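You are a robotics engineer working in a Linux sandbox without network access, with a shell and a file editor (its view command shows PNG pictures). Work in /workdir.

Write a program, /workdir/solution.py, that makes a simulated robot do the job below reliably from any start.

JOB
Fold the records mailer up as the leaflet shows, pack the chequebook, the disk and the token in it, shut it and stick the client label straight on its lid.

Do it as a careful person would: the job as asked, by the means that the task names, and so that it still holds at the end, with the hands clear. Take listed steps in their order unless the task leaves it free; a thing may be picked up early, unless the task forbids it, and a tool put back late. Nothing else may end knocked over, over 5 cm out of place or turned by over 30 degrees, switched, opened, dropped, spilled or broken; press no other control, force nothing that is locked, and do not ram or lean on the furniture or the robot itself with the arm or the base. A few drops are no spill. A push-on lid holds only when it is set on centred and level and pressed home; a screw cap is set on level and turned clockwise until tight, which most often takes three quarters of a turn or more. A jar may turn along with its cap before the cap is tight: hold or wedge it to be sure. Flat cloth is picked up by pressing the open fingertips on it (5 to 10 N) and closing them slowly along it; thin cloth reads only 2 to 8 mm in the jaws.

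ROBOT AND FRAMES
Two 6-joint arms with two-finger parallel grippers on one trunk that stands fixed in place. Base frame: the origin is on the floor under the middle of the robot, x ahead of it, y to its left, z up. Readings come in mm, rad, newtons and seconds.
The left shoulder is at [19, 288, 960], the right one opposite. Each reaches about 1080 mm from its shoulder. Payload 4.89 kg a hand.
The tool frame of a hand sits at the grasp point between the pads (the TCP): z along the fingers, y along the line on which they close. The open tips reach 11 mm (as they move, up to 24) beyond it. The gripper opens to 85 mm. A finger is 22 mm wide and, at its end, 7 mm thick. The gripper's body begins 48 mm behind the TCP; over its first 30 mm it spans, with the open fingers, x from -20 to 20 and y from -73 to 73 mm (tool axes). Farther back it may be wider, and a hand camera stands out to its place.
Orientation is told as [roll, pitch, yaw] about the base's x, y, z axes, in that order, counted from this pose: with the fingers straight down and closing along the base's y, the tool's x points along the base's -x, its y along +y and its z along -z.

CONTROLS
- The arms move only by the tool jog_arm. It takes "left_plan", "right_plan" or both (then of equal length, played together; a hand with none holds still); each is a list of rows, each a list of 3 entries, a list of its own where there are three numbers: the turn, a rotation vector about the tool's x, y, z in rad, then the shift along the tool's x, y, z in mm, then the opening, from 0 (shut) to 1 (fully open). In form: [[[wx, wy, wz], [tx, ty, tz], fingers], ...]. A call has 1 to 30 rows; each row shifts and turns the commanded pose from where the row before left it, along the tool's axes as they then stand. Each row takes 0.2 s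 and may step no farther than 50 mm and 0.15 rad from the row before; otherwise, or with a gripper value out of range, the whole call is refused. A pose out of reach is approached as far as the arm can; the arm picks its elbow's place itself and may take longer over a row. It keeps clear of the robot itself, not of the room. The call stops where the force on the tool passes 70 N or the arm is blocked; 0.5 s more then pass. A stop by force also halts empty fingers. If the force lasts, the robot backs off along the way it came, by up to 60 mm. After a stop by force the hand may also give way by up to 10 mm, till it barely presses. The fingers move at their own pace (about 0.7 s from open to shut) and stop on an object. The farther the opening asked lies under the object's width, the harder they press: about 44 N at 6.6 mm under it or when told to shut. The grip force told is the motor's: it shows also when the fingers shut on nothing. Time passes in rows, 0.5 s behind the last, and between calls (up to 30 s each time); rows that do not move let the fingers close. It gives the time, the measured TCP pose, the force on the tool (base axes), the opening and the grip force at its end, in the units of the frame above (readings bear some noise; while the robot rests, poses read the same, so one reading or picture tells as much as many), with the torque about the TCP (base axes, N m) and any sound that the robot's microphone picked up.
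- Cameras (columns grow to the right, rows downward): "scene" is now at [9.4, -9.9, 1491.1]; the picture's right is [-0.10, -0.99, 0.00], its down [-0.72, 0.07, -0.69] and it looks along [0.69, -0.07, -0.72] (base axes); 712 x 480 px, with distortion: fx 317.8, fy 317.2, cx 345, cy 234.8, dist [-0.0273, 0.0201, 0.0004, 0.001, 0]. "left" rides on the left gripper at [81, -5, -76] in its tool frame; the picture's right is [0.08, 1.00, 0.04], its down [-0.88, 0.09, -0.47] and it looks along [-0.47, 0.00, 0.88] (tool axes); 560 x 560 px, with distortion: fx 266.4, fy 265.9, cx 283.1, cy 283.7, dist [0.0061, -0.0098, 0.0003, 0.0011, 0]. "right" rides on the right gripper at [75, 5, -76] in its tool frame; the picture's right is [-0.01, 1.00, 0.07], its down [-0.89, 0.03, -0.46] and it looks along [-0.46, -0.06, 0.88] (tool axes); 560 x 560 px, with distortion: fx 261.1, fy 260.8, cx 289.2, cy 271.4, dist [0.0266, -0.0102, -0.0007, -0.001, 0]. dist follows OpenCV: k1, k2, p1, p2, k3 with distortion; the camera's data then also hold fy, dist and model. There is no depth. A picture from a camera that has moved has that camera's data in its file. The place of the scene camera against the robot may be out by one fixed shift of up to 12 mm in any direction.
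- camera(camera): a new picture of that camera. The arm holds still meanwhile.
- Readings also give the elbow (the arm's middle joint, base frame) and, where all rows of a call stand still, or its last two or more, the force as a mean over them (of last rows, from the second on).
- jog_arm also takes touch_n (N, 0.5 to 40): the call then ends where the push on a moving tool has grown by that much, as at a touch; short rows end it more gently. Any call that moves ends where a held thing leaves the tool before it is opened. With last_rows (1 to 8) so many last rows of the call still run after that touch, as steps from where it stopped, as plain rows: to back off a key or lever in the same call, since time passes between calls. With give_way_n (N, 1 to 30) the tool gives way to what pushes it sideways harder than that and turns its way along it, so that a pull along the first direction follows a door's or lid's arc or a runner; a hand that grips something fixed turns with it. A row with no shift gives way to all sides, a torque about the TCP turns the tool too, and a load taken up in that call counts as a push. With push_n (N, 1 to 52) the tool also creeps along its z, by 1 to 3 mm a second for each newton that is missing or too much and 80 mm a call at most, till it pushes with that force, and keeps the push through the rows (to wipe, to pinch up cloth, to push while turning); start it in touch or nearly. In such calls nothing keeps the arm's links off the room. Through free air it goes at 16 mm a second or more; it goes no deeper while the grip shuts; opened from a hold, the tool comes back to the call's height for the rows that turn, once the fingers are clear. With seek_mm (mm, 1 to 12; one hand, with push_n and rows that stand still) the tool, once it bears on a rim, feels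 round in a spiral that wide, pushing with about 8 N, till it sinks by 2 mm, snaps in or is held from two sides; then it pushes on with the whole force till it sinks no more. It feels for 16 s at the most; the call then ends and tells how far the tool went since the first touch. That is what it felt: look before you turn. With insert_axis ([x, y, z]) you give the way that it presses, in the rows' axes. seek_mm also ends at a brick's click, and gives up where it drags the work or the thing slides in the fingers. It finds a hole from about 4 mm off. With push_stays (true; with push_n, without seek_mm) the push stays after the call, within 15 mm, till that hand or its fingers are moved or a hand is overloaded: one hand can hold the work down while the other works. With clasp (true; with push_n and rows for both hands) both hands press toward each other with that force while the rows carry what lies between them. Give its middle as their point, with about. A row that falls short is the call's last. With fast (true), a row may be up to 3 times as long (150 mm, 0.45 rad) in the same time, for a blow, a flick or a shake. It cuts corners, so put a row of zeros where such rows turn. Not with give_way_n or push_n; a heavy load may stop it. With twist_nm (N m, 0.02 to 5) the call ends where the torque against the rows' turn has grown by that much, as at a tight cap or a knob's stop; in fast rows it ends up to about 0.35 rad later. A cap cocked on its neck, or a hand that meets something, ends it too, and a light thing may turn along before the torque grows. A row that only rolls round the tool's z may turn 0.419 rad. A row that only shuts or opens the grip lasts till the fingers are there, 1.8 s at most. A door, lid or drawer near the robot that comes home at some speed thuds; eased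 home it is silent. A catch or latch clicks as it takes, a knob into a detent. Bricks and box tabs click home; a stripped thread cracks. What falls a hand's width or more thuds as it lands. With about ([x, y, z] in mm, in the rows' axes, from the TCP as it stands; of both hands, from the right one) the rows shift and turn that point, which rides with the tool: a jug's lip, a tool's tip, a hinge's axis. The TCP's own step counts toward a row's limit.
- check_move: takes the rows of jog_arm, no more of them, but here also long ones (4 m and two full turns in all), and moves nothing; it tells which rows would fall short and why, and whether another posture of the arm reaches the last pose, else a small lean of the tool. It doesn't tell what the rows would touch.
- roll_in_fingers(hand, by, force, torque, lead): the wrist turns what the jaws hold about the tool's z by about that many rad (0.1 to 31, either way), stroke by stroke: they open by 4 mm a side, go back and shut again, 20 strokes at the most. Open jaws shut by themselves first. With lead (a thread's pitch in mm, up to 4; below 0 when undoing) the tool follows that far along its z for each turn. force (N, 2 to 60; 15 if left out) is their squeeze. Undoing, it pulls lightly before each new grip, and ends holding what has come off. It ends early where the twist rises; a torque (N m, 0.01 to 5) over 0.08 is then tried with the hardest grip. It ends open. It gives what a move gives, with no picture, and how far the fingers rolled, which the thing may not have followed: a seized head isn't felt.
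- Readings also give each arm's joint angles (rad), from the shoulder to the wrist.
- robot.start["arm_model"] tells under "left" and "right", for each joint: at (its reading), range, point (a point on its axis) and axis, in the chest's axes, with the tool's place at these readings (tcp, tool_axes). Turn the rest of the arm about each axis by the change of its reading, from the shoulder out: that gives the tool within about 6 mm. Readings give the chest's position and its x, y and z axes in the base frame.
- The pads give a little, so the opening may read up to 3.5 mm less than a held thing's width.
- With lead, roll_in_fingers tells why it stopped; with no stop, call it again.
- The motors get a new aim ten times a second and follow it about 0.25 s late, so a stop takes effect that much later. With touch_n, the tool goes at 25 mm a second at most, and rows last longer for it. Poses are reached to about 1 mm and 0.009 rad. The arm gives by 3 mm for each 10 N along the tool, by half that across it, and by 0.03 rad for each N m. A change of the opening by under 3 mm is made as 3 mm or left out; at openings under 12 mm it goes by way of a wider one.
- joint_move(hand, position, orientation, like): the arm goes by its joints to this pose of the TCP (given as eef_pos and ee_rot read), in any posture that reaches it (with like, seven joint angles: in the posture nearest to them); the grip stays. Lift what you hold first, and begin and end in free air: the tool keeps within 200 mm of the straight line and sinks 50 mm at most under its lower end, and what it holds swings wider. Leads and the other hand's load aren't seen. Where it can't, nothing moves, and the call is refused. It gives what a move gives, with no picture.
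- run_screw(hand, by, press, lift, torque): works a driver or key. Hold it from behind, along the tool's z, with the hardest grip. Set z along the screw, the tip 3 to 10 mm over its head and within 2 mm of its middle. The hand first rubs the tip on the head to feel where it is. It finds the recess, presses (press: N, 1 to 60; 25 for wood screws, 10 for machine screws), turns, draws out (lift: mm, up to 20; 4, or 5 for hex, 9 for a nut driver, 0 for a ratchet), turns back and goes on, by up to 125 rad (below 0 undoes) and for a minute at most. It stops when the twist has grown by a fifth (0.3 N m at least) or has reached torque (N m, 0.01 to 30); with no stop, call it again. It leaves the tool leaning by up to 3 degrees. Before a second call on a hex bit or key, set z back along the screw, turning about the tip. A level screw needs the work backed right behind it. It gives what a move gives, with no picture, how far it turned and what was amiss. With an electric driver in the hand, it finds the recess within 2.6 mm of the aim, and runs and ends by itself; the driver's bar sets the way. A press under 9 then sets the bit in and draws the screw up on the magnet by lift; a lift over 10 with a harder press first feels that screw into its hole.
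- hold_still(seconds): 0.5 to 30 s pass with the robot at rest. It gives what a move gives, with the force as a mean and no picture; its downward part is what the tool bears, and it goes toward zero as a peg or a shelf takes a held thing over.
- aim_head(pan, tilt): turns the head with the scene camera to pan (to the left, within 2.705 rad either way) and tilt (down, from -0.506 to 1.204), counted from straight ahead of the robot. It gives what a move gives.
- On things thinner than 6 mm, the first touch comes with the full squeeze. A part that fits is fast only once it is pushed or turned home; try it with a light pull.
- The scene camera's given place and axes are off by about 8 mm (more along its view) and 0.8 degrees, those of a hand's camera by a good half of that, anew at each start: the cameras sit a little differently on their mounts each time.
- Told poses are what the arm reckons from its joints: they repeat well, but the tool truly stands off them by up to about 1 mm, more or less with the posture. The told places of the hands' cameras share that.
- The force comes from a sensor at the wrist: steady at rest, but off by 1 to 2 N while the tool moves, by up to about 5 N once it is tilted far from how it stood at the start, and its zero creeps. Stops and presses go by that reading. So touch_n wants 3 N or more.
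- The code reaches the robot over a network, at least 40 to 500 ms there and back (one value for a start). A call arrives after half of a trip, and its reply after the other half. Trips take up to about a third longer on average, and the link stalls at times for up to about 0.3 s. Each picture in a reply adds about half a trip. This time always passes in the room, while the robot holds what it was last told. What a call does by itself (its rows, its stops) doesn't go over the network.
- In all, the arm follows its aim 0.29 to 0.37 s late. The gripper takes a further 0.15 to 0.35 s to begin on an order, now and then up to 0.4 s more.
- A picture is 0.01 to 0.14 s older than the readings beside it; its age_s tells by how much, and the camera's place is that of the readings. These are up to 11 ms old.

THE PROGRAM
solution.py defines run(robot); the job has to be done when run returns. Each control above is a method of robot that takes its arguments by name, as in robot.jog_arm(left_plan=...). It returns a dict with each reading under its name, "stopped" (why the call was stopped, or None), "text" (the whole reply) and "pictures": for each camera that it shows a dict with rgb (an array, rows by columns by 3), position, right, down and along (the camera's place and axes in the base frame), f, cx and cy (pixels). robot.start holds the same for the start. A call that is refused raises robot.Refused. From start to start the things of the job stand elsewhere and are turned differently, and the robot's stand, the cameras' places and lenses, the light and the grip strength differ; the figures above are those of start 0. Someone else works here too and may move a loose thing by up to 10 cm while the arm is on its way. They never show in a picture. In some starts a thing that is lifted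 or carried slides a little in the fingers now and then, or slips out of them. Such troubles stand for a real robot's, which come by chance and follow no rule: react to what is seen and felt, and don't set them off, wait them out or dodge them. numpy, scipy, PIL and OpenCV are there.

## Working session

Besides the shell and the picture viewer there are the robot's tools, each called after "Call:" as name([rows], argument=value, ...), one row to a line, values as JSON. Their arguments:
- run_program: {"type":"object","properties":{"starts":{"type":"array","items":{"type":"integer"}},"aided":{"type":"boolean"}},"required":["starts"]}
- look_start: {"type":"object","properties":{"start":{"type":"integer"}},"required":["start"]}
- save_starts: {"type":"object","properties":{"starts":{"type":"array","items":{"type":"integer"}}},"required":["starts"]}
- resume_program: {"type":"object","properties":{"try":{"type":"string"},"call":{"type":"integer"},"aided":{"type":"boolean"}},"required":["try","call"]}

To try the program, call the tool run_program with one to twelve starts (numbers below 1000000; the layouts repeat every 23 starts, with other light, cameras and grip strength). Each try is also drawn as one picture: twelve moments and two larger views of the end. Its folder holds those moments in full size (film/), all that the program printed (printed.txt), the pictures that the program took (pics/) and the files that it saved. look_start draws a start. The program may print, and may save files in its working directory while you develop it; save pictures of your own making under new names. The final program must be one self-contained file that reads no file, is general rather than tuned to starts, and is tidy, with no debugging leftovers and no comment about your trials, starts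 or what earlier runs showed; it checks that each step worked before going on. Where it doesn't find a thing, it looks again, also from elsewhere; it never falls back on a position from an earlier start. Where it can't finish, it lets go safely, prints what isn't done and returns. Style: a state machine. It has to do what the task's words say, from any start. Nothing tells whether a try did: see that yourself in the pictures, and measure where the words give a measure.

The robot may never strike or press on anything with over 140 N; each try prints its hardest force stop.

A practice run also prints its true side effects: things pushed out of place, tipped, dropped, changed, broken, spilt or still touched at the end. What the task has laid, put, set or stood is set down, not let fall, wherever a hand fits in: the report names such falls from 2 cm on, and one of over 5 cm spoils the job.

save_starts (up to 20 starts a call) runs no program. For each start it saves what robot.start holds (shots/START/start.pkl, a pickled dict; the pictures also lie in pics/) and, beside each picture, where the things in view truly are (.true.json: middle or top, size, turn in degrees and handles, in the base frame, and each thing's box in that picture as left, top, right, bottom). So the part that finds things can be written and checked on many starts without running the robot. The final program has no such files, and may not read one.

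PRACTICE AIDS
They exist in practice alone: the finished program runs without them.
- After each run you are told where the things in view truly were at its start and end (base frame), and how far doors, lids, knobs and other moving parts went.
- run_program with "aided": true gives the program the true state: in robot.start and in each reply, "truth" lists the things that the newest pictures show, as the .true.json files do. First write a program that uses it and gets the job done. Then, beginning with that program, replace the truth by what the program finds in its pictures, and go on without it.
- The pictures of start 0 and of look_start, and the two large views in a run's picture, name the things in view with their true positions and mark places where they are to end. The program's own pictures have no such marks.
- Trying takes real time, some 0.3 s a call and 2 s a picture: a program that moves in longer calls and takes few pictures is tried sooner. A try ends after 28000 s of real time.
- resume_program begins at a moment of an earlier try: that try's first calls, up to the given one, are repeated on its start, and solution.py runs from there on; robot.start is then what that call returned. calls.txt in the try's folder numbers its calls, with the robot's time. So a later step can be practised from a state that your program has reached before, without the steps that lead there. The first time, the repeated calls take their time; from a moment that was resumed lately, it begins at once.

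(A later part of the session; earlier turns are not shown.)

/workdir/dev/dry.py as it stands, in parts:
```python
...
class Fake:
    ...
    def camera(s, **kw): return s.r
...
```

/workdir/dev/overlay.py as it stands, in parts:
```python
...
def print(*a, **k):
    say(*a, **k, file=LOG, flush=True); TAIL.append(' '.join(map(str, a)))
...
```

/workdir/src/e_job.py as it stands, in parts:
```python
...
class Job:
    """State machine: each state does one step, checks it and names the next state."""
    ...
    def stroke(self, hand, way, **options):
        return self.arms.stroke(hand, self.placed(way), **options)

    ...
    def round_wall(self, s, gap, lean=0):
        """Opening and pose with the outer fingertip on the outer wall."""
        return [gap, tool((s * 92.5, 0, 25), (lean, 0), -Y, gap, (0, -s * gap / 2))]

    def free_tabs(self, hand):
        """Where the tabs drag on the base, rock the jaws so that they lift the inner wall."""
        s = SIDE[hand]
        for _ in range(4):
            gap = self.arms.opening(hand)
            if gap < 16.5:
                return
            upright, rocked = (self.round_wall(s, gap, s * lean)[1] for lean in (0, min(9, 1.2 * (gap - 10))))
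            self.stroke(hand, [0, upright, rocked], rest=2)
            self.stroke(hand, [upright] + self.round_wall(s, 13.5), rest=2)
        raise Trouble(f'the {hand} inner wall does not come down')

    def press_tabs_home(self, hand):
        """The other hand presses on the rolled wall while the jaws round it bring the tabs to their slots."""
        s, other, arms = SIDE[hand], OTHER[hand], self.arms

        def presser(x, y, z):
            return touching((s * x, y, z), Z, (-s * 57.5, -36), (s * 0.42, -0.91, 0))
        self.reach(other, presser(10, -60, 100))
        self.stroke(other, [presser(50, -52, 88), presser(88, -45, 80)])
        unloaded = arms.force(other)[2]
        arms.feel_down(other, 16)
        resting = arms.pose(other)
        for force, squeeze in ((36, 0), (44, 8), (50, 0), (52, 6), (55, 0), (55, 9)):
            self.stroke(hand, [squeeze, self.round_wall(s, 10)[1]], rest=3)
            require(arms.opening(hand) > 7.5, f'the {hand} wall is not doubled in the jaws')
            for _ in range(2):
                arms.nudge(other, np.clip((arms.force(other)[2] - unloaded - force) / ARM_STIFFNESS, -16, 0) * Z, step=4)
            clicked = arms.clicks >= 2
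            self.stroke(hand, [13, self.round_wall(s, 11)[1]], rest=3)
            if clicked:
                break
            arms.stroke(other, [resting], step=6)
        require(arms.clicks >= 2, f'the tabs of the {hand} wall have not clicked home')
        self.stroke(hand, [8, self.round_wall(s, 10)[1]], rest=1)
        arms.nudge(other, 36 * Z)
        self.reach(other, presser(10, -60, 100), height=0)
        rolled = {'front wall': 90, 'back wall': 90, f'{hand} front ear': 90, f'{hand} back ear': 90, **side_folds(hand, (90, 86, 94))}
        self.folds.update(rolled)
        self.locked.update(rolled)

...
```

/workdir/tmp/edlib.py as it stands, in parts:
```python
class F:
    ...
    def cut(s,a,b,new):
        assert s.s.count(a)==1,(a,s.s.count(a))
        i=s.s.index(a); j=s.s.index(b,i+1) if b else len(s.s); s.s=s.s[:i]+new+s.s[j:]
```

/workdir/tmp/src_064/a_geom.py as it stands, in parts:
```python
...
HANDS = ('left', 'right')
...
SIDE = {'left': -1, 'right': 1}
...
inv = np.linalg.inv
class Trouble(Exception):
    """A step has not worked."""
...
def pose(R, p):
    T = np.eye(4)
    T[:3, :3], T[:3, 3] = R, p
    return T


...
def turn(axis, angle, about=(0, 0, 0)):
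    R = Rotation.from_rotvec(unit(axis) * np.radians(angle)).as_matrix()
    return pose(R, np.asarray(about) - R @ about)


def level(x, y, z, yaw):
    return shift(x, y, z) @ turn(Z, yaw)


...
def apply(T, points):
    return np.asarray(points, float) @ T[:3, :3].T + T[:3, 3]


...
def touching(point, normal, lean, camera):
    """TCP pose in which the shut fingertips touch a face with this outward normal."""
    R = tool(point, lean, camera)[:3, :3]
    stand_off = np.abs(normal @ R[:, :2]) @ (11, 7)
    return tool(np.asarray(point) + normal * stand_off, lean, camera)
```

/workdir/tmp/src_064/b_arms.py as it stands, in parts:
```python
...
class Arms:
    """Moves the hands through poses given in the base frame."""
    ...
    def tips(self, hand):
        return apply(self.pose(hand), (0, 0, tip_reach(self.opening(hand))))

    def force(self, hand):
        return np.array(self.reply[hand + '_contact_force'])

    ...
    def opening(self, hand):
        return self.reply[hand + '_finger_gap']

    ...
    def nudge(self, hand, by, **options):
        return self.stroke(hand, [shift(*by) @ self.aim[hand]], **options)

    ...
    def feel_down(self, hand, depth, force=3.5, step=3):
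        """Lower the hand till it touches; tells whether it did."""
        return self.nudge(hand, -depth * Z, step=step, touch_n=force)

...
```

Call:
run_program(starts=[96,109,103,92,101], aided=true)

```text
start 96: the program ran to its end; ended at 776 s after 394 calls; force stops 0; side effects: none; picture: runs/069_start96/film.png
truly, at the start (base frame, mm): records mailer middle [724.0, -493.0, 731.0], turned -66.0 degrees; chequebook middle [618.0, -160.0, 737.0], turned 179.0 degrees; records mailer inside top [728.0, -492.0, 732.0], turned -66.0 degrees; disk middle [524.0, -163.0, 737.0], turned -65.0 degrees; token middle [750.0, -129.0, 737.0], turned -161.0 degrees; client label middle [983.0, -598.0, 800.0], turned -52.0 degrees; records mailer left inner wall middle [644.0, -310.0, 731.0], turned to -0.0 degrees (shut 90.0, open 0.0); records mailer front wall middle [639.0, -531.0, 731.0], turned to 0.0 degrees (shut 90.0, open 0.0); records mailer right front ear middle [685.0, -635.0, 731.0], turned to -0.0 degrees (shut 90.0, open 0.0); records mailer left front ear middle [594.0, -426.0, 731.0], turned to -0.0 degrees (shut 90.0, open 0.0); records mailer left wall top middle [659.0, -344.0, 731.0], turned to -0.0 degrees (shut 90.0, open 0.0); records mailer left outer wall middle [674.0, -378.0, 731.0], turned to 0.0 degrees (shut 90.0, open 0.0)
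truly, at the end (base frame, mm): client label middle [633.0, -290.0, 800.0], turned -91.0 degrees; records mailer left wall top middle [628.0, -184.0, 800.0], turned to 94.1 degrees (shut 90.0, open 0.0); records mailer right wall top middle [624.0, -359.0, 800.0], turned to 93.6 degrees (shut 90.0, open 0.0); records mailer right lid wing middle [625.0, -351.0, 772.0], turned to 89.1 degrees (shut 90.0, open 0.0); records mailer left lid wing middle [629.0, -191.0, 772.0], turned to 88.7 degrees (shut 90.0, open 0.0); records mailer left outer wall middle [628.0, -180.0, 766.0], turned to 89.6 degrees (shut 90.0, open 0.0); records mailer right outer wall middle [624.0, -362.0, 766.0], turned to 89.6 degrees (shut 90.0, open 0.0); records mailer right inner wall middle [624.0, -355.0, 766.0], turned to 85.8 degrees (shut 90.0, open 0.0); records mailer left inner wall middle [628.0, -187.0, 765.0], turned to 85.7 degrees (shut 90.0, open 0.0); records mailer lid middle [626.0, -271.0, 798.0], turned to 91.5 degrees (shut 90.0, open 0.0); records mailer front wall middle [566.0, -270.0, 765.0], turned to 89.4 degrees (shut 90.0, open 0.0); records mailer tuck flap middle [570.0, -270.0, 764.0], turned to 88.1 degrees (shut 90.0, open 0.0); records mailer back wall middle [684.0, -273.0, 766.0], turned to 90.8 degrees (shut 90.0, open 0.0); blue desk pad middle [795.0, -434.0, 727.0], turned -52.0 degrees
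truly, parts that move: records mailer left inner wall turns from 90 (shut) to 0 (open) degrees: -0 at the start, -0 to 109 on the way, 85.7 at the end; records mailer front wall turns from 90 (shut) to 0 (open) degrees: 0 at the start, 0 to 160.8 on the way, 89.4 at the end; records mailer right front ear turns from 90 (shut) to 0 (open) degrees: -0 at the start, -74 to 168.4 on the way, 89.5 at the end; records mailer left front ear turns from 90 (shut) to 0 (open) degrees: -0 at the start, -36.6 to 171.5 on the way, 89.5 at the end; records mailer left wall top turns from 90 (shut) to 0 (open) degrees: -0 at the start, -0 to 99 on the way, 94.1 at the end; records mailer left outer wall turns from 90 (shut) to 0 (open) degrees: 0 at the start, 0 to 90.4 on the way, 89.6 at the end; records mailer back wall turns from 90 (shut) to 0 (open) degrees: -0 at the start, -0.6 to 157.8 on the way, 90.8 at the end; records mailer left back ear turns from 90 (shut) to 0 (open) degrees: 0 at the start, -61.8 to 165.2 on the way, 89.5 at the end
== press_label call 370 t=742

start 109: the program ran to its end; ended at 859 s after 438 calls; force stops 0; side effects: none; picture: runs/069_start109/film.png
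truly, at the start (base frame, mm): records mailer middle [790.0, -317.0, 738.0], turned -35.0 degrees; chequebook middle [735.0, -46.0, 744.0], turned -30.0 degrees; records mailer inside top [792.0, -314.0, 739.0], turned -35.0 degrees; disk middle [577.0, -46.0, 745.0], turned -87.0 degrees; token middle [725.0, 77.0, 744.0], turned 27.0 degrees; client label middle [1064.0, -371.0, 807.0], turned -40.0 degrees; records mailer left front ear middle [644.0, -326.0, 738.0], turned to -0.0 degrees (shut 90.0, open 0.0); records mailer front wall middle [736.0, -393.0, 738.0], turned to 0.0 degrees (shut 90.0, open 0.0); records mailer left lid wing middle [812.0, -105.0, 738.0], turned to 0.0 degrees (shut 90.0, open 0.0); records mailer left inner wall middle [627.0, -200.0, 738.0], turned to -0.0 degrees (shut 90.0, open 0.0); records mailer left outer wall middle [688.0, -244.0, 738.0], turned to 0.0 degrees (shut 90.0, open 0.0); records mailer left back ear middle [751.0, -176.0, 738.0], turned to 0.0 degrees (shut 90.0, open 0.0); records mailer right front ear middle [829.0, -458.0, 738.0], turned to -0.0 degrees (shut 90.0, open 0.0); records mailer left wall top middle [657.0, -222.0, 738.0], turned to -0.0 degrees (shut 90.0, open 0.0); records mailer right outer wall middle [892.0, -390.0, 738.0], turned to 0.0 degrees (shut 90.0, open 0.0); records mailer back wall middle [844.0, -241.0, 738.0], turned to -0.0 degrees (shut 90.0, open 0.0)
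truly, at the end (base frame, mm): client label middle [653.0, -135.0, 806.0], turned -82.0 degrees; records mailer left wall top middle [633.0, -31.0, 807.0], turned to 88.3 degrees (shut 90.0, open 0.0); records mailer right wall top middle [657.0, -204.0, 807.0], turned to 90.6 degrees (shut 90.0, open 0.0); records mailer left lid wing middle [636.0, -38.0, 779.0], turned to 89.2 degrees (shut 90.0, open 0.0); records mailer right lid wing middle [658.0, -196.0, 779.0], turned to 89.2 degrees (shut 90.0, open 0.0); records mailer left outer wall middle [633.0, -27.0, 772.0], turned to 89.6 degrees (shut 90.0, open 0.0); records mailer right outer wall middle [658.0, -208.0, 772.0], turned to 89.6 degrees (shut 90.0, open 0.0); records mailer left inner wall middle [634.0, -34.0, 773.0], turned to 91.1 degrees (shut 90.0, open 0.0); records mailer right inner wall middle [657.0, -201.0, 773.0], turned to 88.9 degrees (shut 90.0, open 0.0); records mailer lid middle [646.0, -117.0, 804.0], turned to 91.5 degrees (shut 90.0, open 0.0); records mailer front wall middle [586.0, -126.0, 772.0], turned to 89.4 degrees (shut 90.0, open 0.0); records mailer tuck flap middle [590.0, -125.0, 771.0], turned to 88.1 degrees (shut 90.0, open 0.0); records mailer back wall middle [703.0, -109.0, 772.0], turned to 90.8 degrees (shut 90.0, open 0.0); blue desk pad middle [849.0, -248.0, 734.0], turned -40.0 degrees
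truly, parts that move: records mailer left front ear turns from 90 (shut) to 0 (open) degrees: -0 at the start, -75.5 to 171.3 on the way, 89.5 at the end; records mailer front wall turns from 90 (shut) to 0 (open) degrees: 0 at the start, 0 to 161.2 on the way, 89.4 at the end; records mailer left lid wing turns from 90 (shut) to 0 (open) degrees: 0 at the start, 0 to 161 on the way, 89.2 at the end; records mailer left inner wall turns from 90 (shut) to 0 (open) degrees: -0 at the start, -0 to 109.9 on the way, 91.1 at the end; records mailer left outer wall turns from 90 (shut) to 0 (open) degrees: 0 at the start, 0 to 90.4 on the way, 89.6 at the end; records mailer left back ear turns from 90 (shut) to 0 (open) degrees: 0 at the start, -57.8 to 164.8 on the way, 89.5 at the end; records mailer right front ear turns from 90 (shut) to 0 (open) degrees: -0 at the start, -75.5 to 170 on the way, 89.5 at the end; records mailer left wall top turns from 90 (shut) to 0 (open) degrees: -0 at the start, -0 to 99.6 on the way, 88.3 at the end
== press_label call 414 t=826
lock_left_wall: the tabs of the left wall have not clicked home

start 103: the program ran to its end; ended at 754 s after 392 calls; force stops 0; side effects: none; picture: runs/069_start103/film.png
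truly, at the start (base frame, mm): records mailer middle [749.0, -433.0, 740.0], turned -39.0 degrees; chequebook middle [752.0, -132.0, 747.0], turned -172.0 degrees; records mailer inside top [752.0, -430.0, 742.0], turned -39.0 degrees; disk middle [517.0, -175.0, 747.0], turned -158.0 degrees; token middle [712.0, -31.0, 747.0], turned -52.0 degrees; client label middle [1011.0, -531.0, 809.0], turned -49.0 degrees; records mailer left front ear middle [603.0, -432.0, 740.0], turned to -0.0 degrees (shut 90.0, open 0.0); records mailer left lid wing middle [785.0, -223.0, 740.0], turned to 0.0 degrees (shut 90.0, open 0.0); records mailer front wall middle [690.0, -505.0, 740.0], turned to 0.0 degrees (shut 90.0, open 0.0); records mailer left wall top middle [623.0, -330.0, 740.0], turned to -0.0 degrees (shut 90.0, open 0.0); records mailer left inner wall middle [594.0, -306.0, 740.0], turned to -0.0 degrees (shut 90.0, open 0.0); records mailer left outer wall middle [652.0, -354.0, 740.0], turned to 0.0 degrees (shut 90.0, open 0.0); records mailer left back ear middle [719.0, -290.0, 740.0], turned to 0.0 degrees (shut 90.0, open 0.0); records mailer right front ear middle [779.0, -576.0, 740.0], turned to -0.0 degrees (shut 90.0, open 0.0); records mailer tuck flap middle [922.0, -221.0, 740.0], turned to -0.0 degrees (shut 90.0, open 0.0)
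truly, at the end (base frame, mm): client label middle [644.0, -233.0, 809.0], turned -89.0 degrees; records mailer left wall top middle [638.0, -127.0, 809.0], turned to 93.8 degrees (shut 90.0, open 0.0); records mailer right wall top middle [641.0, -303.0, 809.0], turned to 90.2 degrees (shut 90.0, open 0.0); records mailer right front ear middle [608.0, -303.0, 774.0], turned to 89.5 degrees (shut 90.0, open 0.0); records mailer left lid wing middle [640.0, -135.0, 781.0], turned to 88.8 degrees (shut 90.0, open 0.0); records mailer right lid wing middle [643.0, -295.0, 781.0], turned to 89.2 degrees (shut 90.0, open 0.0); records mailer left outer wall middle [638.0, -124.0, 775.0], turned to 89.6 degrees (shut 90.0, open 0.0); records mailer right outer wall middle [641.0, -306.0, 775.0], turned to 89.6 degrees (shut 90.0, open 0.0); records mailer left inner wall middle [638.0, -131.0, 775.0], turned to 86.0 degrees (shut 90.0, open 0.0); records mailer right inner wall middle [641.0, -299.0, 775.0], turned to 89.3 degrees (shut 90.0, open 0.0); records mailer lid middle [640.0, -215.0, 807.0], turned to 91.5 degrees (shut 90.0, open 0.0); records mailer front wall middle [580.0, -216.0, 775.0], turned to 89.4 degrees (shut 90.0, open 0.0); records mailer tuck flap middle [584.0, -216.0, 774.0], turned to 88.1 degrees (shut 90.0, open 0.0); records mailer back wall middle [698.0, -214.0, 775.0], turned to 90.8 degrees (shut 90.0, open 0.0); blue desk pad middle [818.0, -376.0, 737.0], turned -49.0 degrees
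truly, parts that move: records mailer left front ear turns from 90 (shut) to 0 (open) degrees: -0 at the start, -77.9 to 170.7 on the way, 89.5 at the end; records mailer left lid wing turns from 90 (shut) to 0 (open) degrees: 0 at the start, 0 to 161.8 on the way, 88.8 at the end; records mailer front wall turns from 90 (shut) to 0 (open) degrees: 0 at the start, 0 to 161.4 on the way, 89.4 at the end; records mailer left wall top turns from 90 (shut) to 0 (open) degrees: -0 at the start, -0 to 94.5 on the way, 93.8 at the end; records mailer left inner wall turns from 90 (shut) to 0 (open) degrees: -0 at the start, -0 to 109.5 on the way, 86 at the end; records mailer left outer wall turns from 90 (shut) to 0 (open) degrees: 0 at the start, 0 to 90.4 on the way, 89.6 at the end; records mailer left back ear turns from 90 (shut) to 0 (open) degrees: 0 at the start, -75.6 to 167 on the way, 89.5 at the end; records mailer right front ear turns from 90 (shut) to 0 (open) degrees: -0 at the start, -77.9 to 172 on the way, 89.5 at the end
== press_label call 368 t=723

start 92: the program ran to its end; ended at 771 s after 386 calls; force stops 0; side effects: none; picture: runs/069_start92/film.png
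truly, at the start (base frame, mm): records mailer middle [799.0, -316.0, 738.0], turned -46.0 degrees; chequebook middle [737.0, -42.0, 744.0], turned 91.0 degrees; records mailer inside top [802.0, -313.0, 740.0], turned -46.0 degrees; disk middle [522.0, -40.0, 743.0], turned 9.0 degrees; token middle [807.0, 28.0, 745.0], turned 142.0 degrees; client label middle [1080.0, -372.0, 807.0], turned -40.0 degrees; records mailer left front ear middle [654.0, -298.0, 738.0], turned to 0.1 degrees (shut 90.0, open 0.0); records mailer left inner wall middle [660.0, -172.0, 738.0], turned to 0.0 degrees (shut 90.0, open 0.0); records mailer left wall top middle [686.0, -198.0, 738.0], turned to 0.0 degrees (shut 90.0, open 0.0); records mailer front wall middle [733.0, -380.0, 738.0], turned to 0.0 degrees (shut 90.0, open 0.0); records mailer left outer wall middle [712.0, -225.0, 738.0], turned to -0.0 degrees (shut 90.0, open 0.0); records mailer left back ear middle [786.0, -170.0, 738.0], turned to 0.0 degrees (shut 90.0, open 0.0); records mailer left lid wing middle [860.0, -111.0, 738.0], turned to -0.0 degrees (shut 90.0, open 0.0); records mailer right front ear middle [813.0, -461.0, 738.0], turned to -0.0 degrees (shut 90.0, open 0.0)
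truly, at the end (base frame, mm): client label middle [669.0, -135.0, 807.0], turned -83.0 degrees; records mailer right wall top middle [673.0, -203.0, 807.0], turned to 92.5 degrees (shut 90.0, open 0.0); records mailer left wall top middle [651.0, -29.0, 807.0], turned to 93.6 degrees (shut 90.0, open 0.0); records mailer right lid wing middle [674.0, -195.0, 779.0], turned to 89.1 degrees (shut 90.0, open 0.0); records mailer left lid wing middle [653.0, -37.0, 779.0], turned to 89.0 degrees (shut 90.0, open 0.0); records mailer right outer wall middle [674.0, -207.0, 773.0], turned to 89.6 degrees (shut 90.0, open 0.0); records mailer left outer wall middle [650.0, -26.0, 773.0], turned to 89.6 degrees (shut 90.0, open 0.0); records mailer right inner wall middle [673.0, -200.0, 773.0], turned to 87.0 degrees (shut 90.0, open 0.0); records mailer left inner wall middle [651.0, -33.0, 773.0], turned to 85.9 degrees (shut 90.0, open 0.0); records mailer lid middle [663.0, -116.0, 805.0], turned to 91.5 degrees (shut 90.0, open 0.0); records mailer front wall middle [603.0, -124.0, 773.0], turned to 89.4 degrees (shut 90.0, open 0.0); records mailer tuck flap middle [606.0, -124.0, 772.0], turned to 88.1 degrees (shut 90.0, open 0.0); records mailer back wall middle [720.0, -109.0, 773.0], turned to 90.8 degrees (shut 90.0, open 0.0); blue desk pad middle [865.0, -248.0, 735.0], turned -40.0 degrees
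truly, parts that move: records mailer left front ear turns from 90 (shut) to 0 (open) degrees: 0.1 at the start, -78 to 170.3 on the way, 89.5 at the end; records mailer left inner wall turns from 90 (shut) to 0 (open) degrees: 0 at the start, 0 to 112.4 on the way, 85.9 at the end; records mailer left wall top turns from 90 (shut) to 0 (open) degrees: 0 at the start, 0 to 94.4 on the way, 93.6 at the end; records mailer front wall turns from 90 (shut) to 0 (open) degrees: 0 at the start, 0 to 161.4 on the way, 89.4 at the end; records mailer left outer wall turns from 90 (shut) to 0 (open) degrees: -0 at the start, -0 to 90.4 on the way, 89.6 at the end; records mailer left back ear turns from 90 (shut) to 0 (open) degrees: 0 at the start, -75.3 to 164.3 on the way, 89.5 at the end; records mailer left lid wing turns from 90 (shut) to 0 (open) degrees: -0 at the start, -0 to 163 on the way, 89 at the end; records mailer right front ear turns from 90 (shut) to 0 (open) degrees: -0 at the start, -78 to 169.4 on the way, 89.5 at the end
== press_label call 362 t=738

start 101: the program ran to its end; ended at 750 s after 382 calls; force stops 0; side effects: none; picture: runs/069_start101/film.png
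truly, at the start (base frame, mm): records mailer middle [794.0, -229.0, 746.0], turned -36.0 degrees; chequebook middle [701.0, 14.0, 752.0], turned 147.0 degrees; records mailer inside top [796.0, -225.0, 748.0], turned -36.0 degrees; disk middle [567.0, 52.0, 753.0], turned 80.0 degrees; token middle [635.0, 130.0, 753.0], turned -137.0 degrees; client label middle [1068.0, -272.0, 816.0], turned -38.0 degrees; records mailer front wall middle [738.0, -304.0, 746.0], turned to 0.0 degrees (shut 90.0, open 0.0); records mailer right front ear middle [830.0, -370.0, 746.0], turned to -0.0 degrees (shut 90.0, open 0.0); records mailer left front ear middle [647.0, -235.0, 746.0], turned to -0.0 degrees (shut 90.0, open 0.0); records mailer right outer wall middle [894.0, -303.0, 746.0], turned to 0.0 degrees (shut 90.0, open 0.0); records mailer left lid wing middle [819.0, -17.0, 746.0], turned to 0.0 degrees (shut 90.0, open 0.0); records mailer left outer wall middle [693.0, -154.0, 746.0], turned to 0.0 degrees (shut 90.0, open 0.0); records mailer right wall top middle [925.0, -326.0, 746.0], turned to -0.0 degrees (shut 90.0, open 0.0); records mailer left inner wall middle [632.0, -109.0, 746.0], turned to -0.0 degrees (shut 90.0, open 0.0); records mailer left back ear middle [757.0, -87.0, 746.0], turned to 0.0 degrees (shut 90.0, open 0.0); records mailer left wall top middle [662.0, -132.0, 746.0], turned to -0.0 degrees (shut 90.0, open 0.0)
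truly, at the end (base frame, mm): client label middle [647.0, -47.0, 815.0], turned -83.0 degrees; records mailer right wall top middle [649.0, -116.0, 816.0], turned to 89.5 degrees (shut 90.0, open 0.0); records mailer left wall top middle [627.0, 59.0, 815.0], turned to 93.9 degrees (shut 90.0, open 0.0); records mailer right lid wing middle [649.0, -108.0, 787.0], turned to 89.2 degrees (shut 90.0, open 0.0); records mailer left lid wing middle [630.0, 51.0, 787.0], turned to 88.6 degrees (shut 90.0, open 0.0); records mailer right outer wall middle [649.0, -119.0, 781.0], turned to 89.6 degrees (shut 90.0, open 0.0); records mailer left outer wall middle [627.0, 62.0, 781.0], turned to 89.6 degrees (shut 90.0, open 0.0); records mailer right inner wall middle [648.0, -112.0, 782.0], turned to 89.9 degrees (shut 90.0, open 0.0); records mailer left inner wall middle [628.0, 55.0, 781.0], turned to 86.0 degrees (shut 90.0, open 0.0); records mailer lid middle [639.0, -28.0, 813.0], turned to 91.5 degrees (shut 90.0, open 0.0); records mailer front wall middle [579.0, -36.0, 781.0], turned to 89.4 degrees (shut 90.0, open 0.0); records mailer tuck flap middle [582.0, -35.0, 780.0], turned to 88.1 degrees (shut 90.0, open 0.0); records mailer back wall middle [696.0, -21.0, 781.0], turned to 90.8 degrees (shut 90.0, open 0.0); blue desk pad middle [848.0, -156.0, 743.0], turned -38.0 degrees
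truly, parts that move: records mailer front wall turns from 90 (shut) to 0 (open) degrees: 0 at the start, 0 to 161.4 on the way, 89.4 at the end; records mailer right front ear turns from 90 (shut) to 0 (open) degrees: -0 at the start, -76.1 to 168.3 on the way, 89.5 at the end; records mailer left front ear turns from 90 (shut) to 0 (open) degrees: -0 at the start, -76.1 to 169.8 on the way, 89.5 at the end; records mailer right outer wall turns from 90 (shut) to 0 (open) degrees: 0 at the start, 0 to 90.3 on the way, 89.6 at the end; records mailer left lid wing turns from 90 (shut) to 0 (open) degrees: 0 at the start, 0 to 159.6 on the way, 88.6 at the end; records mailer left outer wall turns from 90 (shut) to 0 (open) degrees: 0 at the start, 0 to 90.4 on the way, 89.6 at the end; records mailer right wall top turns from 90 (shut) to 0 (open) degrees: -0 at the start, -0 to 90.6 on the way, 89.5 at the end; records mailer left inner wall turns from 90 (shut) to 0 (open) degrees: -0 at the start, -0 to 110 on the way, 86 at the end
== press_label call 358 t=716
```

```bash
cd /workdir && awk '/== roll_right_wall/,/== seat_walls/' runs/069_start109/log.txt | cut -c1-130 | head -150
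```

```text
== roll_right_wall call 159 t=310
160 raise_fla:4 L -96,33,25 F0,-1,1 g2.9 M(-2,3,12 y0 t8) LO=8 
161 raise_fla:6 R 254,-3,4 F0,0,4 g0.0 M(-1,2,13 y0 t8) 
162 raise_fla:6 R 255,-0,8 F0,1,0 g0.0 
163 raise_fla:7 R 222,0,20 F0,0,0 g0.0 
164 raise_fla:8 L -93,33,25 F-3,-2,5 g3.2 M(0,2,0 y0 t0) LO=1 RO=11 RT=5.6 RI=5.0 
167 EYE mailer match 0.70 moved -0.7 2.7 y0.5 err 1.1 -0.4 -0.3 y-0.2 F=85 B=91 Lid=-15 LFe=88 LBe=88 RFe=88 RBe=90 RO=12 RT=4 RI=
168 raise_fla:14 R 112,1,104 F2,0,0 g80.3 M(1,1,1 y0 t1) RFe=90 RO=90 RT=8.9 RI=7.7 
169 raise_fla:16 R 65,1,51 F2,0,2 g80.9 M(1,0,0 y0 t0) RT=66.7 RI=21.9 
170 roll_over:13 R 86,0,25 F1,0,0 g13.3 M(0,-1,0 y-1 t0) RT=69.0 RI=106.2 
171 roll_over:13 R 86,0,25 F1,0,0 g13.3 
== lock_right_wall call 171 t=338
172 lock_righ:1 L -92,30,26 F-1,0,1 g3.2 M(0,-1,0 y0 t0) 
173 lock_righ:2 L -92,30,26 F0,-1,1 g24.8 
174 press_tab:6 L 10,-60,106 F-1,0,2 g0.0 
175 press_tab:7 L 88,-46,86 F-1,0,2 g0.0 RI=106.7 
176 press_tab:9 L 88,-46,78 F0,0,3 g0.0 B=87 left hand): the force on the tool changed 
177 press_tab:12 R 88,-1,25 F0,0,-1 g9.2 M(0,-2,0 y0 t0) RT=69.4 RI=110.7 
178 press_tab:15 L 88,-46,76 F-2,-5,27 g0.0 
179 press_tab:15 L 88,-46,76 F-2,-4,37 g0.0 RI=110.2 
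180 press_tab:17 R 87,-0,26 F0,0,0 g13.3 RT=81.8 RI=97.5  heard: click, click
181 press_tab:20 L 89,-46,75 F2,-3,31 g0.0 
182 press_tab:12 R 88,1,25 F1,1,2 g9.6 RT=82.4 RI=97.9 
183 press_tab:15 L 89,-46,75 F3,-4,43 g0.0 
184 press_tab:15 L 88,-46,75 F3,-4,45 g0.0 
185 press_tab:17 R 86,-0,24 F0,0,-1 g12.7 RI=97.2 
186 press_tab:22 R 88,0,24 F2,1,0 g9.6 RT=83.1 
187 press_tab:23 L 87,-44,90 F-1,0,2 g0.0 F=87 
188 press_tab:24 L 10,-61,106 F-1,0,1 g0.0 
== roll_left_wall call 188 t=366
189 raise_fla:4 R 91,1,24 F1,0,2 g9.6 M(1,-2,12 y0 t8) 
190 raise_fla:6 L -255,0,9 F-1,0,2 g0.0 M(1,-2,12 y0 t7) 
191 raise_fla:7 L -222,0,20 F-2,-1,1 g0.0 M(1,-2,12 y0 t8) 
192 raise_fla:8 R 88,1,24 F2,0,7 g9.6 M(0,-2,2 y0 t1) LT=5.2 LI=4.6 
193 raise_fla:14 L -112,-0,105 F-2,0,1 g80.9 M(0,-2,1 y0 t1) LBe=90 LO=90 LT=7.9 LI=6.9 
194 raise_fla:16 L -64,-0,51 F-1,1,2 g80.9 M(0,-2,0 y0 t0) LT=74.3 LI=12.7 
195 roll_over:13 L -81,-0,28 F9,0,3 g24.1 LT=99.6 LI=60.5 
196 roll_over:13 L -81,-0,28 F9,0,4 g23.7 
197 free_tabs:8 L -83,-0,28 F-8,-3,7 g20.0 LO=89 LT=88.7 LI=76.5 
198 free_tabs:9 L -83,0,28 F4,1,6 g20.4 LI=77.0 
199 free_tabs:8 L -85,0,29 F-7,-1,6 g16.0 LT=75.2 LI=95.9 
200 free_tabs:9 L -85,0,28 F0,0,7 g16.0 LT=75.8 LI=95.4 
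== lock_left_wall call 200 t=399
201 lock_left:1 R 88,0,24 F1,0,-1 g25.2 RT=82.0 
202 press_tab:6 R -10,-60,103 F1,0,0 g0.0 LI=96.1 
203 press_tab:6 R -10,-60,106 F0,1,0 g0.0 LT=75.3 
204 press_tab:7 R -88,-46,87 F1,1,0 g0.0 LI=96.5 
205 press_tab:9 R -88,-45,77 F1,1,2 g0.0 right hand): the force on the tool changed
206 press_tab:12 L -86,0,28 F2,-1,8 g15.2 LT=74.1 LI=98.3 
207 press_tab:15 R -88,-45,76 F-2,0,34 g0.0 LI=98.9 
208 press_tab:15 R -88,-46,76 F-3,1,37 g0.0 LT=73.6 
209 press_tab:17 L -87,0,27 F3,-1,9 g14.8 LI=99.5 
210 press_tab:20 R -88,-45,76 F-3,-2,31 g0.0 
211 press_tab:12 L -87,0,27 F6,0,12 g14.8 LT=73.1 LI=100.1 
212 press_tab:15 R -88,-45,75 F-3,1,44 g0.0 LI=100.5 
213 press_tab:15 R -88,-45,75 F-3,1,44 g0.0 LI=100.9 
214 press_tab:17 L -86,-0,19 F10,1,0 g14.8 LT=72.5 
215 press_tab:20 R -88,-45,75 F0,-4,39 g0.0 
216 press_tab:12 L -88,-1,20 F9,1,-7 g15.2 M(-3,1,0 y2 t0) LT=72.1 LI=101.8 
217 press_tab:15 R -89,-45,75 F-4,-4,52 g0.0 LI=102.3 
218 press_tab:15 R -89,-45,75 F-3,-4,53 g0.0 LI=102.7 
219 press_tab:17 L -89,-1,27 F4,0,-7 g14.4 LT=71.6 
220 press_tab:20 R -89,-45,75 F-2,-3,44 g0.0 
221 press_tab:12 L -89,-0,27 F0,-3,-3 g14.0 LT=71.0 LI=103.7 
222 press_tab:15 R -88,-45,75 F-3,0,54 g0.0 
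223 press_tab:15 R -88,-45,75 F-2,0,54 g0.0 LI=104.2 
224 press_tab:17 L -88,1,26 F-5,-1,1 g14.4 M(-2,1,0 y2 t0) 
225 press_tab:20 R -88,-45,75 F-1,1,45 g0.0 
226 press_tab:12 L -88,1,26 F-5,4,3 g13.7 LT=70.1 LI=105.2 
227 press_tab:15 R -88,-45,74 F0,-2,55 g0.0 
228 press_tab:15 R -88,-45,74 F0,-2,55 g0.0 
229 press_tab:17 L -87,-2,24 F-6,-2,3 g14.4 LI=105.8 
230 press_tab:20 R -88,-45,75 F3,1,47 g0.0 LT=70.5 LI=105.2 
231 press_tab:12 L -88,-2,24 F-9,-9,2 g13.3 M(-1,1,0 y1 t0) 
232 press_tab:15 R -87,-45,75 F2,1,54 g0.0 
233 press_tab:15 R -87,-45,75 F1,2,57 g0.0 
234 press_tab:17 L -86,2,26 F-5,-1,1 g14.0 
235 press_tab:20 R -87,-45,75 F3,3,49 g0.0 M(-1,0,0 y1 t0) 
lock_left_wall: the tabs of the left wall have not clicked home
236 free_hand:9 R -44,-68,88 F1,1,0 g0.0 M(2,-3,2 y0 t2) LT=71.4 LI=102.8 
237 free_hand:9 R -40,-67,105 F1,1,0 g0.0 
238 stand_by:3 R 164,-81,291 F0,0,0 g85.2 M(2,-3,1 y0 t1) 
239 free_hand:7 L -84,2,33 F0,0,0 g69.2 M(2,-3,0 y0 t0) 
240 free_hand:9 L -84,2,93 F0,0,-1 g69.2 
241 stand_by:3 L -177,-63,292 F-1,0,1 g85.2 
== find_mailer call 241 t=466
244 EYE mailer match 0.73 moved 0.7 -3.2 y-0.2 err 1.1 0.6 -0.3 y0.0 Lid=-17 LFe=88 LBe=88 LO=14 LT=58 LI=73
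== take_right_wall call 244 t=466
245 take_righ:1 R 87,0,25 F1,0,-1 g34.5 M(1,1,0 y0 t0) 
246 take_righ:2 R 87,0,25 F0,0,-1 g9.6 M(0,1,0 y0 t0) RI=98.3 
== roll_left_wall call 246 t=472
247 raise_cre:6 L -196,-1,9 F-1,0,2 g0.0 
248 raise_cre:7 L -119,-1,56 F-1,-1,1 g0.0 LI=102.2 
249 raise_cre:8 L -91,-2,85 F-1,0,1 g80.3 M(0,2,0 y0 t0) LT=72.0 
250 roll_over:13 L -86,-2,24 F-1,0,0 g14.8 LI=101.3 
251 roll_over:13 L -86,-2,24 F0,0,0 g14.8 
== lock_left_wall call 251 t=493
252 lock_left:1 R 88,0,26 F0,0,-1 g25.2 RT=81.0 
253 press_tab:6 R -11,-61,106 F1,1,0 g0.0 
254 press_tab:7 R -89,-46,86 F1,1,0 g0.0 LI=101.7 
255 press_tab:9 R -88,-45,78 F1,1,1 g0.0 right hand): the force on the tool changed
256 press_tab:12 L -88,-0,25 F-1,-2,0 g10.4 M(0,3,0 y0 t0) LT=69.3 LI=109.6 
257 press_tab:15 R -88,-46,76 F-2,-1,33 g0.0 M(0,3,0 y0 t1) 
258 press_tab:15 R -88,-46,76 F-1,-1,33 g0.0 LT=70.1 
259 press_tab:17 L -87,0,25 F0,0,-1 g13.3 M(0,3,0 y0 t0) LT=82.6 LI=96.7  heard: click, click
260 press_tab:20 R -88,-46,76 F2,2,30 g0.0 M(0,3,0 y0 t1) 
261 press_tab:12 L -88,-0,25 F-3,1,0 g9.6 LT=83.3 
262 press_tab:15 R -88,-46,76 F1,0,43 g0.0 
263 press_tab:15 R -88,-46,76 F2,0,43 g0.0 B=89 
264 press_tab:17 L -87,-0,25 F0,-1,0 g12.7 M(0,3,0 y0 t0) 
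265 press_tab:22 L -88,0,25 F-1,1,0 g9.6 M(0,3,0 y0 t1) 
266 press_tab:23 R -90,-46,95 F1,0,0 g0.0 M(1,4,0 y0 t0) 
267 press_tab:24 R -10,-60,107 F1,0,0 g0.0 M(2,4,0 y0 t0) F=89 
268 lock_left:3 L -87,0,25 F0,0,0 g25.2 LI=96.0 
269 stand_by:3 R 163,-77,293 F1,0,0 g84.8 
== seat_walls call 269 t=525
```

```bash
cd /workdir && awk '/== square_walls/,/== roll_left/' runs/069_start96/log.txt | cut -c1-150; sed -n 180,247p runs/065_start96/calls.txt | awk '{printf "%s:%s%s ", $1, $2, ($4=="camera"?"c":"")}'
```

```text
== square_walls call 138 t=286
139 square_wa:11 L -90,48,94 F0,0,0 g38.4 M(0,2,0 y0 t0) 
140 square_wa:12 L -90,49,40 F1,-1,1 g38.4 
141 pinch:1 L -91,47,38 F0,-1,0 g2.7 LBe=83 
142 square_wa:14 R 36,-58,30 F3,1,6 g2.7 M(-1,1,0 y0 t0) F=90 
143 square_wa:15 R 36,-59,30 F0,0,1 g24.8 M(3,5,0 y2 t0) F=84 LBe=81 
144 square_wa:18 L -90,45,36 F0,0,1 g3.2 M(3,6,0 y3 t0) B=68 
145 square_wa:18 L -91,43,36 F0,0,0 g3.2 M(2,6,0 y3 t0) B=71 
146 square_wa:18 L -92,41,36 F0,0,0 g3.2 M(2,6,1 y3 t0) B=74 
147 square_wa:18 L -92,39,34 F0,0,0 g3.2 M(2,6,0 y3 t0) B=77 
148 square_wa:18 L -91,38,33 F0,0,0 g3.2 M(3,6,0 y3 t1) B=79 
149 square_wa:18 L -92,36,32 F0,0,0 g3.2 M(2,7,0 y4 t0) B=83 LBe=79 
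150 square_wa:18 L -92,35,31 F0,0,0 g3.2 M(3,7,1 y4 t1) B=85 
151 square_wa:18 L -91,32,30 F0,0,0 g3.2 M(3,6,1 y4 t1) B=88 
152 square_wa:18 L -91,32,28 F0,-1,0 g3.2 M(3,7,1 y4 t1) B=91 
153 square_wa:18 L -92,31,30 F0,1,6 g2.7 M(3,7,3 y4 t2) 
154 square_wa:22 L -91,32,27 F0,0,3 g3.2 M(3,7,1 y4 t1) 
157 EYE mailer match 0.52 moved 6.3 7.2 y4.9 err -3.0 0.1 1.0 y-0.8 F=87 B=91 Lid=-16 LFe=88 LBe=88 RFe=88 RBe=88
== roll_right_wall call 157 t=311
158 raise_fla:4 L -99,33,27 F1,0,1 g3.2 M(-4,0,14 y-1 t8) LO=8 
159 raise_fla:6 R 253,1,3 F0,1,3 g0.0 M(-5,0,14 y-1 t8) 
160 raise_fla:6 R 255,0,9 F0,1,2 g0.0 M(-4,0,14 y-1 t8) 
161 raise_fla:7 R 221,-0,20 F0,0,2 g0.0 
162 raise_fla:8 L -96,33,28 F-3,-2,7 g3.2 M(-3,1,1 y-1 t1) LO=1 RO=10 RT=5.1 RI=4.5 
165 EYE mailer match 0.71 moved -0.3 0.3 y0.2 err -2.7 0.8 1.0 y-1.0 F=85 B=92 Lid=-19 LFe=89 LBe=89 RFe=88 RBe=91 RO=10 RT=7 RI=3
166 raise_fla:14 R 112,0,105 F1,1,2 g79.6 RO=90 RT=7.0 RI=6.4 
167 raise_fla:16 R 65,-0,51 F2,-1,4 g80.1 M(-4,0,0 y-1 t0) RFe=90 RT=66.7 RI=22.5 
168 roll_over:13 R 84,1,26 F-6,2,2 g15.6 M(-1,1,1 y-1 t1) RT=73.9 RI=98.6 
169 roll_over:13 R 84,1,26 F-6,2,2 g15.6 RI=99.0 
== lock_right_wall call 169 t=338
170 lock_righ:1 L -93,33,27 F4,0,0 g2.7 M(-1,0,1 y-1 t1) RT=73.4 RI=99.4 
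171 lock_righ:2 L -93,32,28 F0,0,0 g24.8 M(0,-1,1 y-1 t0) LBe=78 RT=70.8 RI=104.0 
172 press_tab:6 L -91,30,108 F0,0,0 g16.8 M(4,-1,0 y0 t0) B=82 RT=67.5 RI=96.0 right hand): the held thing left the tool;
173 press_tab:6 L 10,-60,106 F2,-1,1 g0.0 M(0,0,0 y0 t0) RI=107.2 
174 press_tab:7 L 88,-46,86 F2,-1,1 g0.0 
175 press_tab:9 L 88,-46,77 F2,-1,2 g0.0 RT=68.3 RI=106.6 left hand): the force on the tool changed 
176 press_tab:12 R 88,-0,26 F0,-1,4 g9.2 M(-1,-1,0 y0 t0) RT=69.4 RI=110.7 
177 press_tab:15 L 88,-46,75 F2,-1,24 g0.0 
178 press_tab:15 L 88,-46,75 F2,-2,33 g0.0 
179 press_tab:17 R 87,-1,25 F0,0,0 g12.8 RT=75.1 RI=104.1 
180 press_tab:20 L 88,-46,75 F2,-2,29 g0.0 RT=77.2 RI=102.1 
181 press_tab:12 R 88,0,26 F0,0,0 g9.5 RT=78.5 
182 press_tab:15 L 88,-46,75 F2,-2,39 g0.0 RI=101.6 
183 press_tab:15 L 88,-46,74 F2,-2,43 g0.0 
184 press_tab:17 R 87,0,25 F1,0,0 g12.8 B=88 RT=80.3 RI=99.0  heard: click, click
185 press_tab:20 L 88,-46,75 F3,-2,40 g0.0 
186 press_tab:12 R 87,1,24 F-1,-1,0 g9.2 RT=81.6 
187 press_tab:15 L 88,-46,74 F3,-2,47 g0.0 
188 press_tab:15 L 88,-46,74 F4,-5,49 g0.0 
189 press_tab:17 R 87,-0,26 F0,0,0 g12.8 RI=97.6 
190 press_tab:22 R 87,-0,25 F-2,0,0 g9.5 M(-1,-1,0 y0 t1) RT=82.8 
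191 press_tab:23 L 87,-45,83 F2,-1,1 g0.0 M(0,0,0 y0 t0) F=87 
192 press_tab:24 L 10,-60,107 F2,-1,1 g0.0 
== roll_left_wall call 192 t=375
180:350.6 181:351.6 182:353.2 183:354.4 184:355.3 185:356.9 186:357.9 187:359.5 188:360.7 189:361.7 190:363.8 191:364.9 192:366.4 193:367.4 194:368.4 195:369.9 196:370.9 197:372.4 198:373.4 199:374.4 200:375.9 201:376.9 202:378.6 203:379.6 204:380.6 205:382.1 206:383.1 207:385.6 208:387.0 209:390.8 210:392.5 211:394.9 212:398.0 213:398.2c 214:398.5c 215:398.8c 216:401.9 217:403.2 218:405.0 219:406.8 220:407.0c 221:407.3c 222:407.6c 223:411.0 224:412.8 225:412.9c 226:413.2c 227:413.5c 228:416.5 229:417.9 230:419.6 231:421.4 232:421.6c 233:421.9c 234:422.2c 235:426.5 236:428.4 237:428.6c 238:428.9c 239:429.2c 240:432.3 241:433.8 242:435.5 243:437.3 244:437.5c 245:437.8c 246:438.1c 247:441.6 
```

```bash
cd /workdir && sed -n 160,180p runs/065_start96/calls.txt | awk '{printf "%s:%s%s ", $1, $2, ($4=="camera"?"c":"")}'; cat > tmp/ed.py <<'E'
from edlib import *
with F('src/e_job.py') as f:
    f.cut('    def free_tabs(self, hand):', '    def press_tabs_home(self, hand):', '''    def free_tabs(self, hand):
        """Squeeze the wall flat. Where its tabs drag on the base, rock the jaws so that they lift the inner wall."""
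        s = SIDE[hand]
        for _ in range(7):
            self.stroke(hand, [0, self.round_wall(s, max(10, self.arms.opening(hand) - 3))[1]], rest=3)
            gap = self.arms.opening(hand)
            if gap > 11:
                self.stroke(hand, [self.round_wall(s, gap, s * lean)[1] for lean in (0, min(9, 1.2 * (gap - 9)))], rest=2)
            self.stroke(hand, [13.5 if gap <= 11 else 0, self.round_wall(s, max(13.5, gap))[1]], rest=2)
            if gap <= 11:
                return
        raise Trouble(f'the {hand} inner wall does not come down')

''')
E
cat > solution.py <<'E'
def run(robot):
    r = robot.hold_still(seconds=0.5)
    for h in ('left', 'right'): print(h, r[h + '_eef_pos'], r[h + '_finger_gap'], r[h + '_contact_force'])
    for c in ('scene', 'left'): r = robot.camera(camera=c)
    print({t['name'][15:]: t.get('now') for t in r['truth'] if 'mailer' in t['name']})
E
```

```text
160:312.0 161:313.0 162:314.6 163:315.8 164:315.9c 165:316.2c 166:316.5c 167:322.0 168:325.1 169:331.9 170:332.9 171:333.9 172:335.8 173:339.2 174:340.2 175:341.9 176:343.8 177:345.5 178:347.1 179:348.3 180:350.6 
```

Call:
resume_program(try="065_start96", call=187, aided=true)

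```text
start 96: the program ran to its end; ended at 361 s after 3 calls; force stops 0; side effects: records right side is still touched; records right roll is still touched; records right inner is still touched; records front is still touched; picture: runs/070_start96/film.png
truly, at the start (base frame, mm): records mailer middle [724.0, -493.0, 731.0], turned -66.0 degrees; chequebook middle [618.0, -160.0, 737.0], turned 179.0 degrees; records mailer inside top [728.0, -492.0, 732.0], turned -66.0 degrees; disk middle [524.0, -163.0, 737.0], turned -65.0 degrees; token middle [750.0, -129.0, 737.0], turned -161.0 degrees; client label middle [983.0, -598.0, 800.0], turned -52.0 degrees; records mailer left inner wall middle [644.0, -310.0, 731.0], turned to -0.0 degrees (shut 90.0, open 0.0); records mailer front wall middle [639.0, -531.0, 731.0], turned to 0.0 degrees (shut 90.0, open 0.0); records mailer right front ear middle [685.0, -635.0, 731.0], turned to -0.0 degrees (shut 90.0, open 0.0); records mailer left front ear middle [594.0, -426.0, 731.0], turned to -0.0 degrees (shut 90.0, open 0.0); records mailer left wall top middle [659.0, -344.0, 731.0], turned to -0.0 degrees (shut 90.0, open 0.0); records mailer left outer wall middle [674.0, -378.0, 731.0], turned to 0.0 degrees (shut 90.0, open 0.0)
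truly, at the end (base frame, mm): records mailer middle [626.0, -273.0, 731.0], turned -91.0 degrees; chequebook middle [331.0, -163.0, 733.0], turned -141.0 degrees; disk middle [414.0, -98.0, 734.0], turned -141.0 degrees; token middle [485.0, -39.0, 733.0], turned -141.0 degrees; client label middle [983.0, -598.0, 800.0], turned -51.0 degrees; records mailer right inner wall middle [624.0, -357.0, 769.0], turned to 110.6 degrees (shut 90.0, open 0.0); records mailer right outer wall middle [624.0, -364.0, 766.0], turned to 90.0 degrees (shut 90.0, open 0.0); records mailer right wall top middle [624.0, -360.0, 801.0], turned to 69.5 degrees (shut 90.0, open 0.0); records mailer right front ear middle [587.0, -360.0, 767.0], turned to 89.6 degrees (shut 90.0, open 0.0); records mailer front wall middle [562.0, -272.0, 765.0], turned to 82.6 degrees (shut 90.0, open 0.0); records mailer back wall middle [689.0, -274.0, 766.0], turned to 82.7 degrees (shut 90.0, open 0.0); records mailer right lid wing middle [715.0, -380.0, 852.0], turned to -1.5 degrees (shut 90.0, open 0.0); records mailer lid middle [717.0, -275.0, 852.0], turned to -17.5 degrees (shut 90.0, open 0.0); blue desk pad middle [795.0, -434.0, 727.0], turned -51.0 degrees; records mailer tuck flap middle [753.0, -275.0, 933.0], turned to -1.1 degrees (shut 90.0, open 0.0); records mailer left lid wing middle [718.0, -169.0, 853.0], turned to 0.1 degrees (shut 90.0, open 0.0)
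truly, parts that move: records mailer left inner wall turns from 90 (shut) to 0 (open) degrees: -0 at the start, -0 to -0 on the way, -0 at the end; records mailer front wall turns from 90 (shut) to 0 (open) degrees: 0 at the start, 0 to 160.4 on the way, 82.6 at the end; records mailer right front ear turns from 90 (shut) to 0 (open) degrees: -0 at the start, -72.2 to 167.2 on the way, 89.6 at the end; records mailer left front ear turns from 90 (shut) to 0 (open) degrees: -0 at the start, -72.2 to 172 on the way, 89.5 at the end; records mailer left wall top turns from 90 (shut) to 0 (open) degrees: -0 at the start, -0 to -0 on the way, 0 at the end; records mailer left outer wall turns from 90 (shut) to 0 (open) degrees: 0 at the start, 0 to 8.8 on the way, 0.4 at the end; records mailer back wall turns from 90 (shut) to 0 (open) degrees: -0 at the start, -0.5 to 158 on the way, 82.7 at the end; records mailer left back ear turns from 90 (shut) to 0 (open) degrees: 0 at the start, -62.5 to 163.5 on the way, 73.6 at the end
left [569.9, -340.7, 816.1] 0.0 [-0.9, 2.7, 38.4]
right [622.5, -360.9, 778.5] 9.2 [-2.2, -3.3, 0.1]
{'': None, 'inside': None, 'right inner wall': 110.6, 'right outer wall': 90.0, 'right wall top': 69.5, 'right front ear': 89.6, 'right back ear': 89.6, 'front wall': 82.6, 'back wall': 82.7, 'right lid wing': -1.5, 'lid': -17.5, 'left front ear': 89.5}
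```

```bash
cd /workdir && cat > tmp/x_press.py <<'E'

def run(robot):
    job = Job.__new__(Job); arms = job.arms = Arms.__new__(Arms); job.robot = arms.robot = robot
    arms.reply = robot.hold_still(seconds=0.5); arms.gap = dict(left=0, right=0); arms.aim = {h: arms.pose(h) for h in HANDS}
    arms.pressing, arms.carrying, arms.clicks = set(), set(), 0
    job.box = level(626, -273, 729.5, -91); s = 1
    def presser(x, y, z, a, b, roll):
        T = touching((s * x, y, z), Z, (-s * a, -b), (s * 0.42, -0.91, 0))
        T = touching((s * x, y, z), Z, (-s * a, -b), np.cross(T[:3, 2], Z) * s)
        return T @ turn(Z, -s * roll)
    def tip(): return apply(inv(job.box), arms.tips('left')).round(1)
    def ang(): return {t['name'][15:]: t.get('now') for t in arms.reply.get('truth', []) if t['name'][15:] in ('front wall', 'right wall top')}
    robot.camera(camera='left')
    arms.nudge('left', 10 * Z)
    for v in ((57.5, 36, 0), (57.5, 36, 15), (57.5, 36, 28), (54, 33, 0), (54, 36, 15), (55, 42, 15), (51, 33, 20), (50, 38, 30)):
        print(v, 'tool y', presser(88, -45, 80, *v)[:3, 1].round(2))
        job.stroke('left', [presser(68, -45, 80, *v)])
        hit = arms.feel_down('left', 26, 3, 2); print('  off the wall', hit, tip(), ang())
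        job.stroke('left', [presser(68, -45, 80, *v)])
        try:
            job.stroke('left', [presser(88, -45, 80, *v)]); print('  over', tip(), arms.force('left'))
            job.stroke('left', [presser(100, -45, 80, *v)], step=3, touch_n=4); print('  further', tip(), arms.force('left'), arms.reply['stopped'])
        except Trouble as e: print('  ', tip(), e)
        arms.aim['left'] = arms.pose('left')
E
cat src/[a-z]_*.py tmp/x_press.py > solution.py
```

```text
(no output)
```

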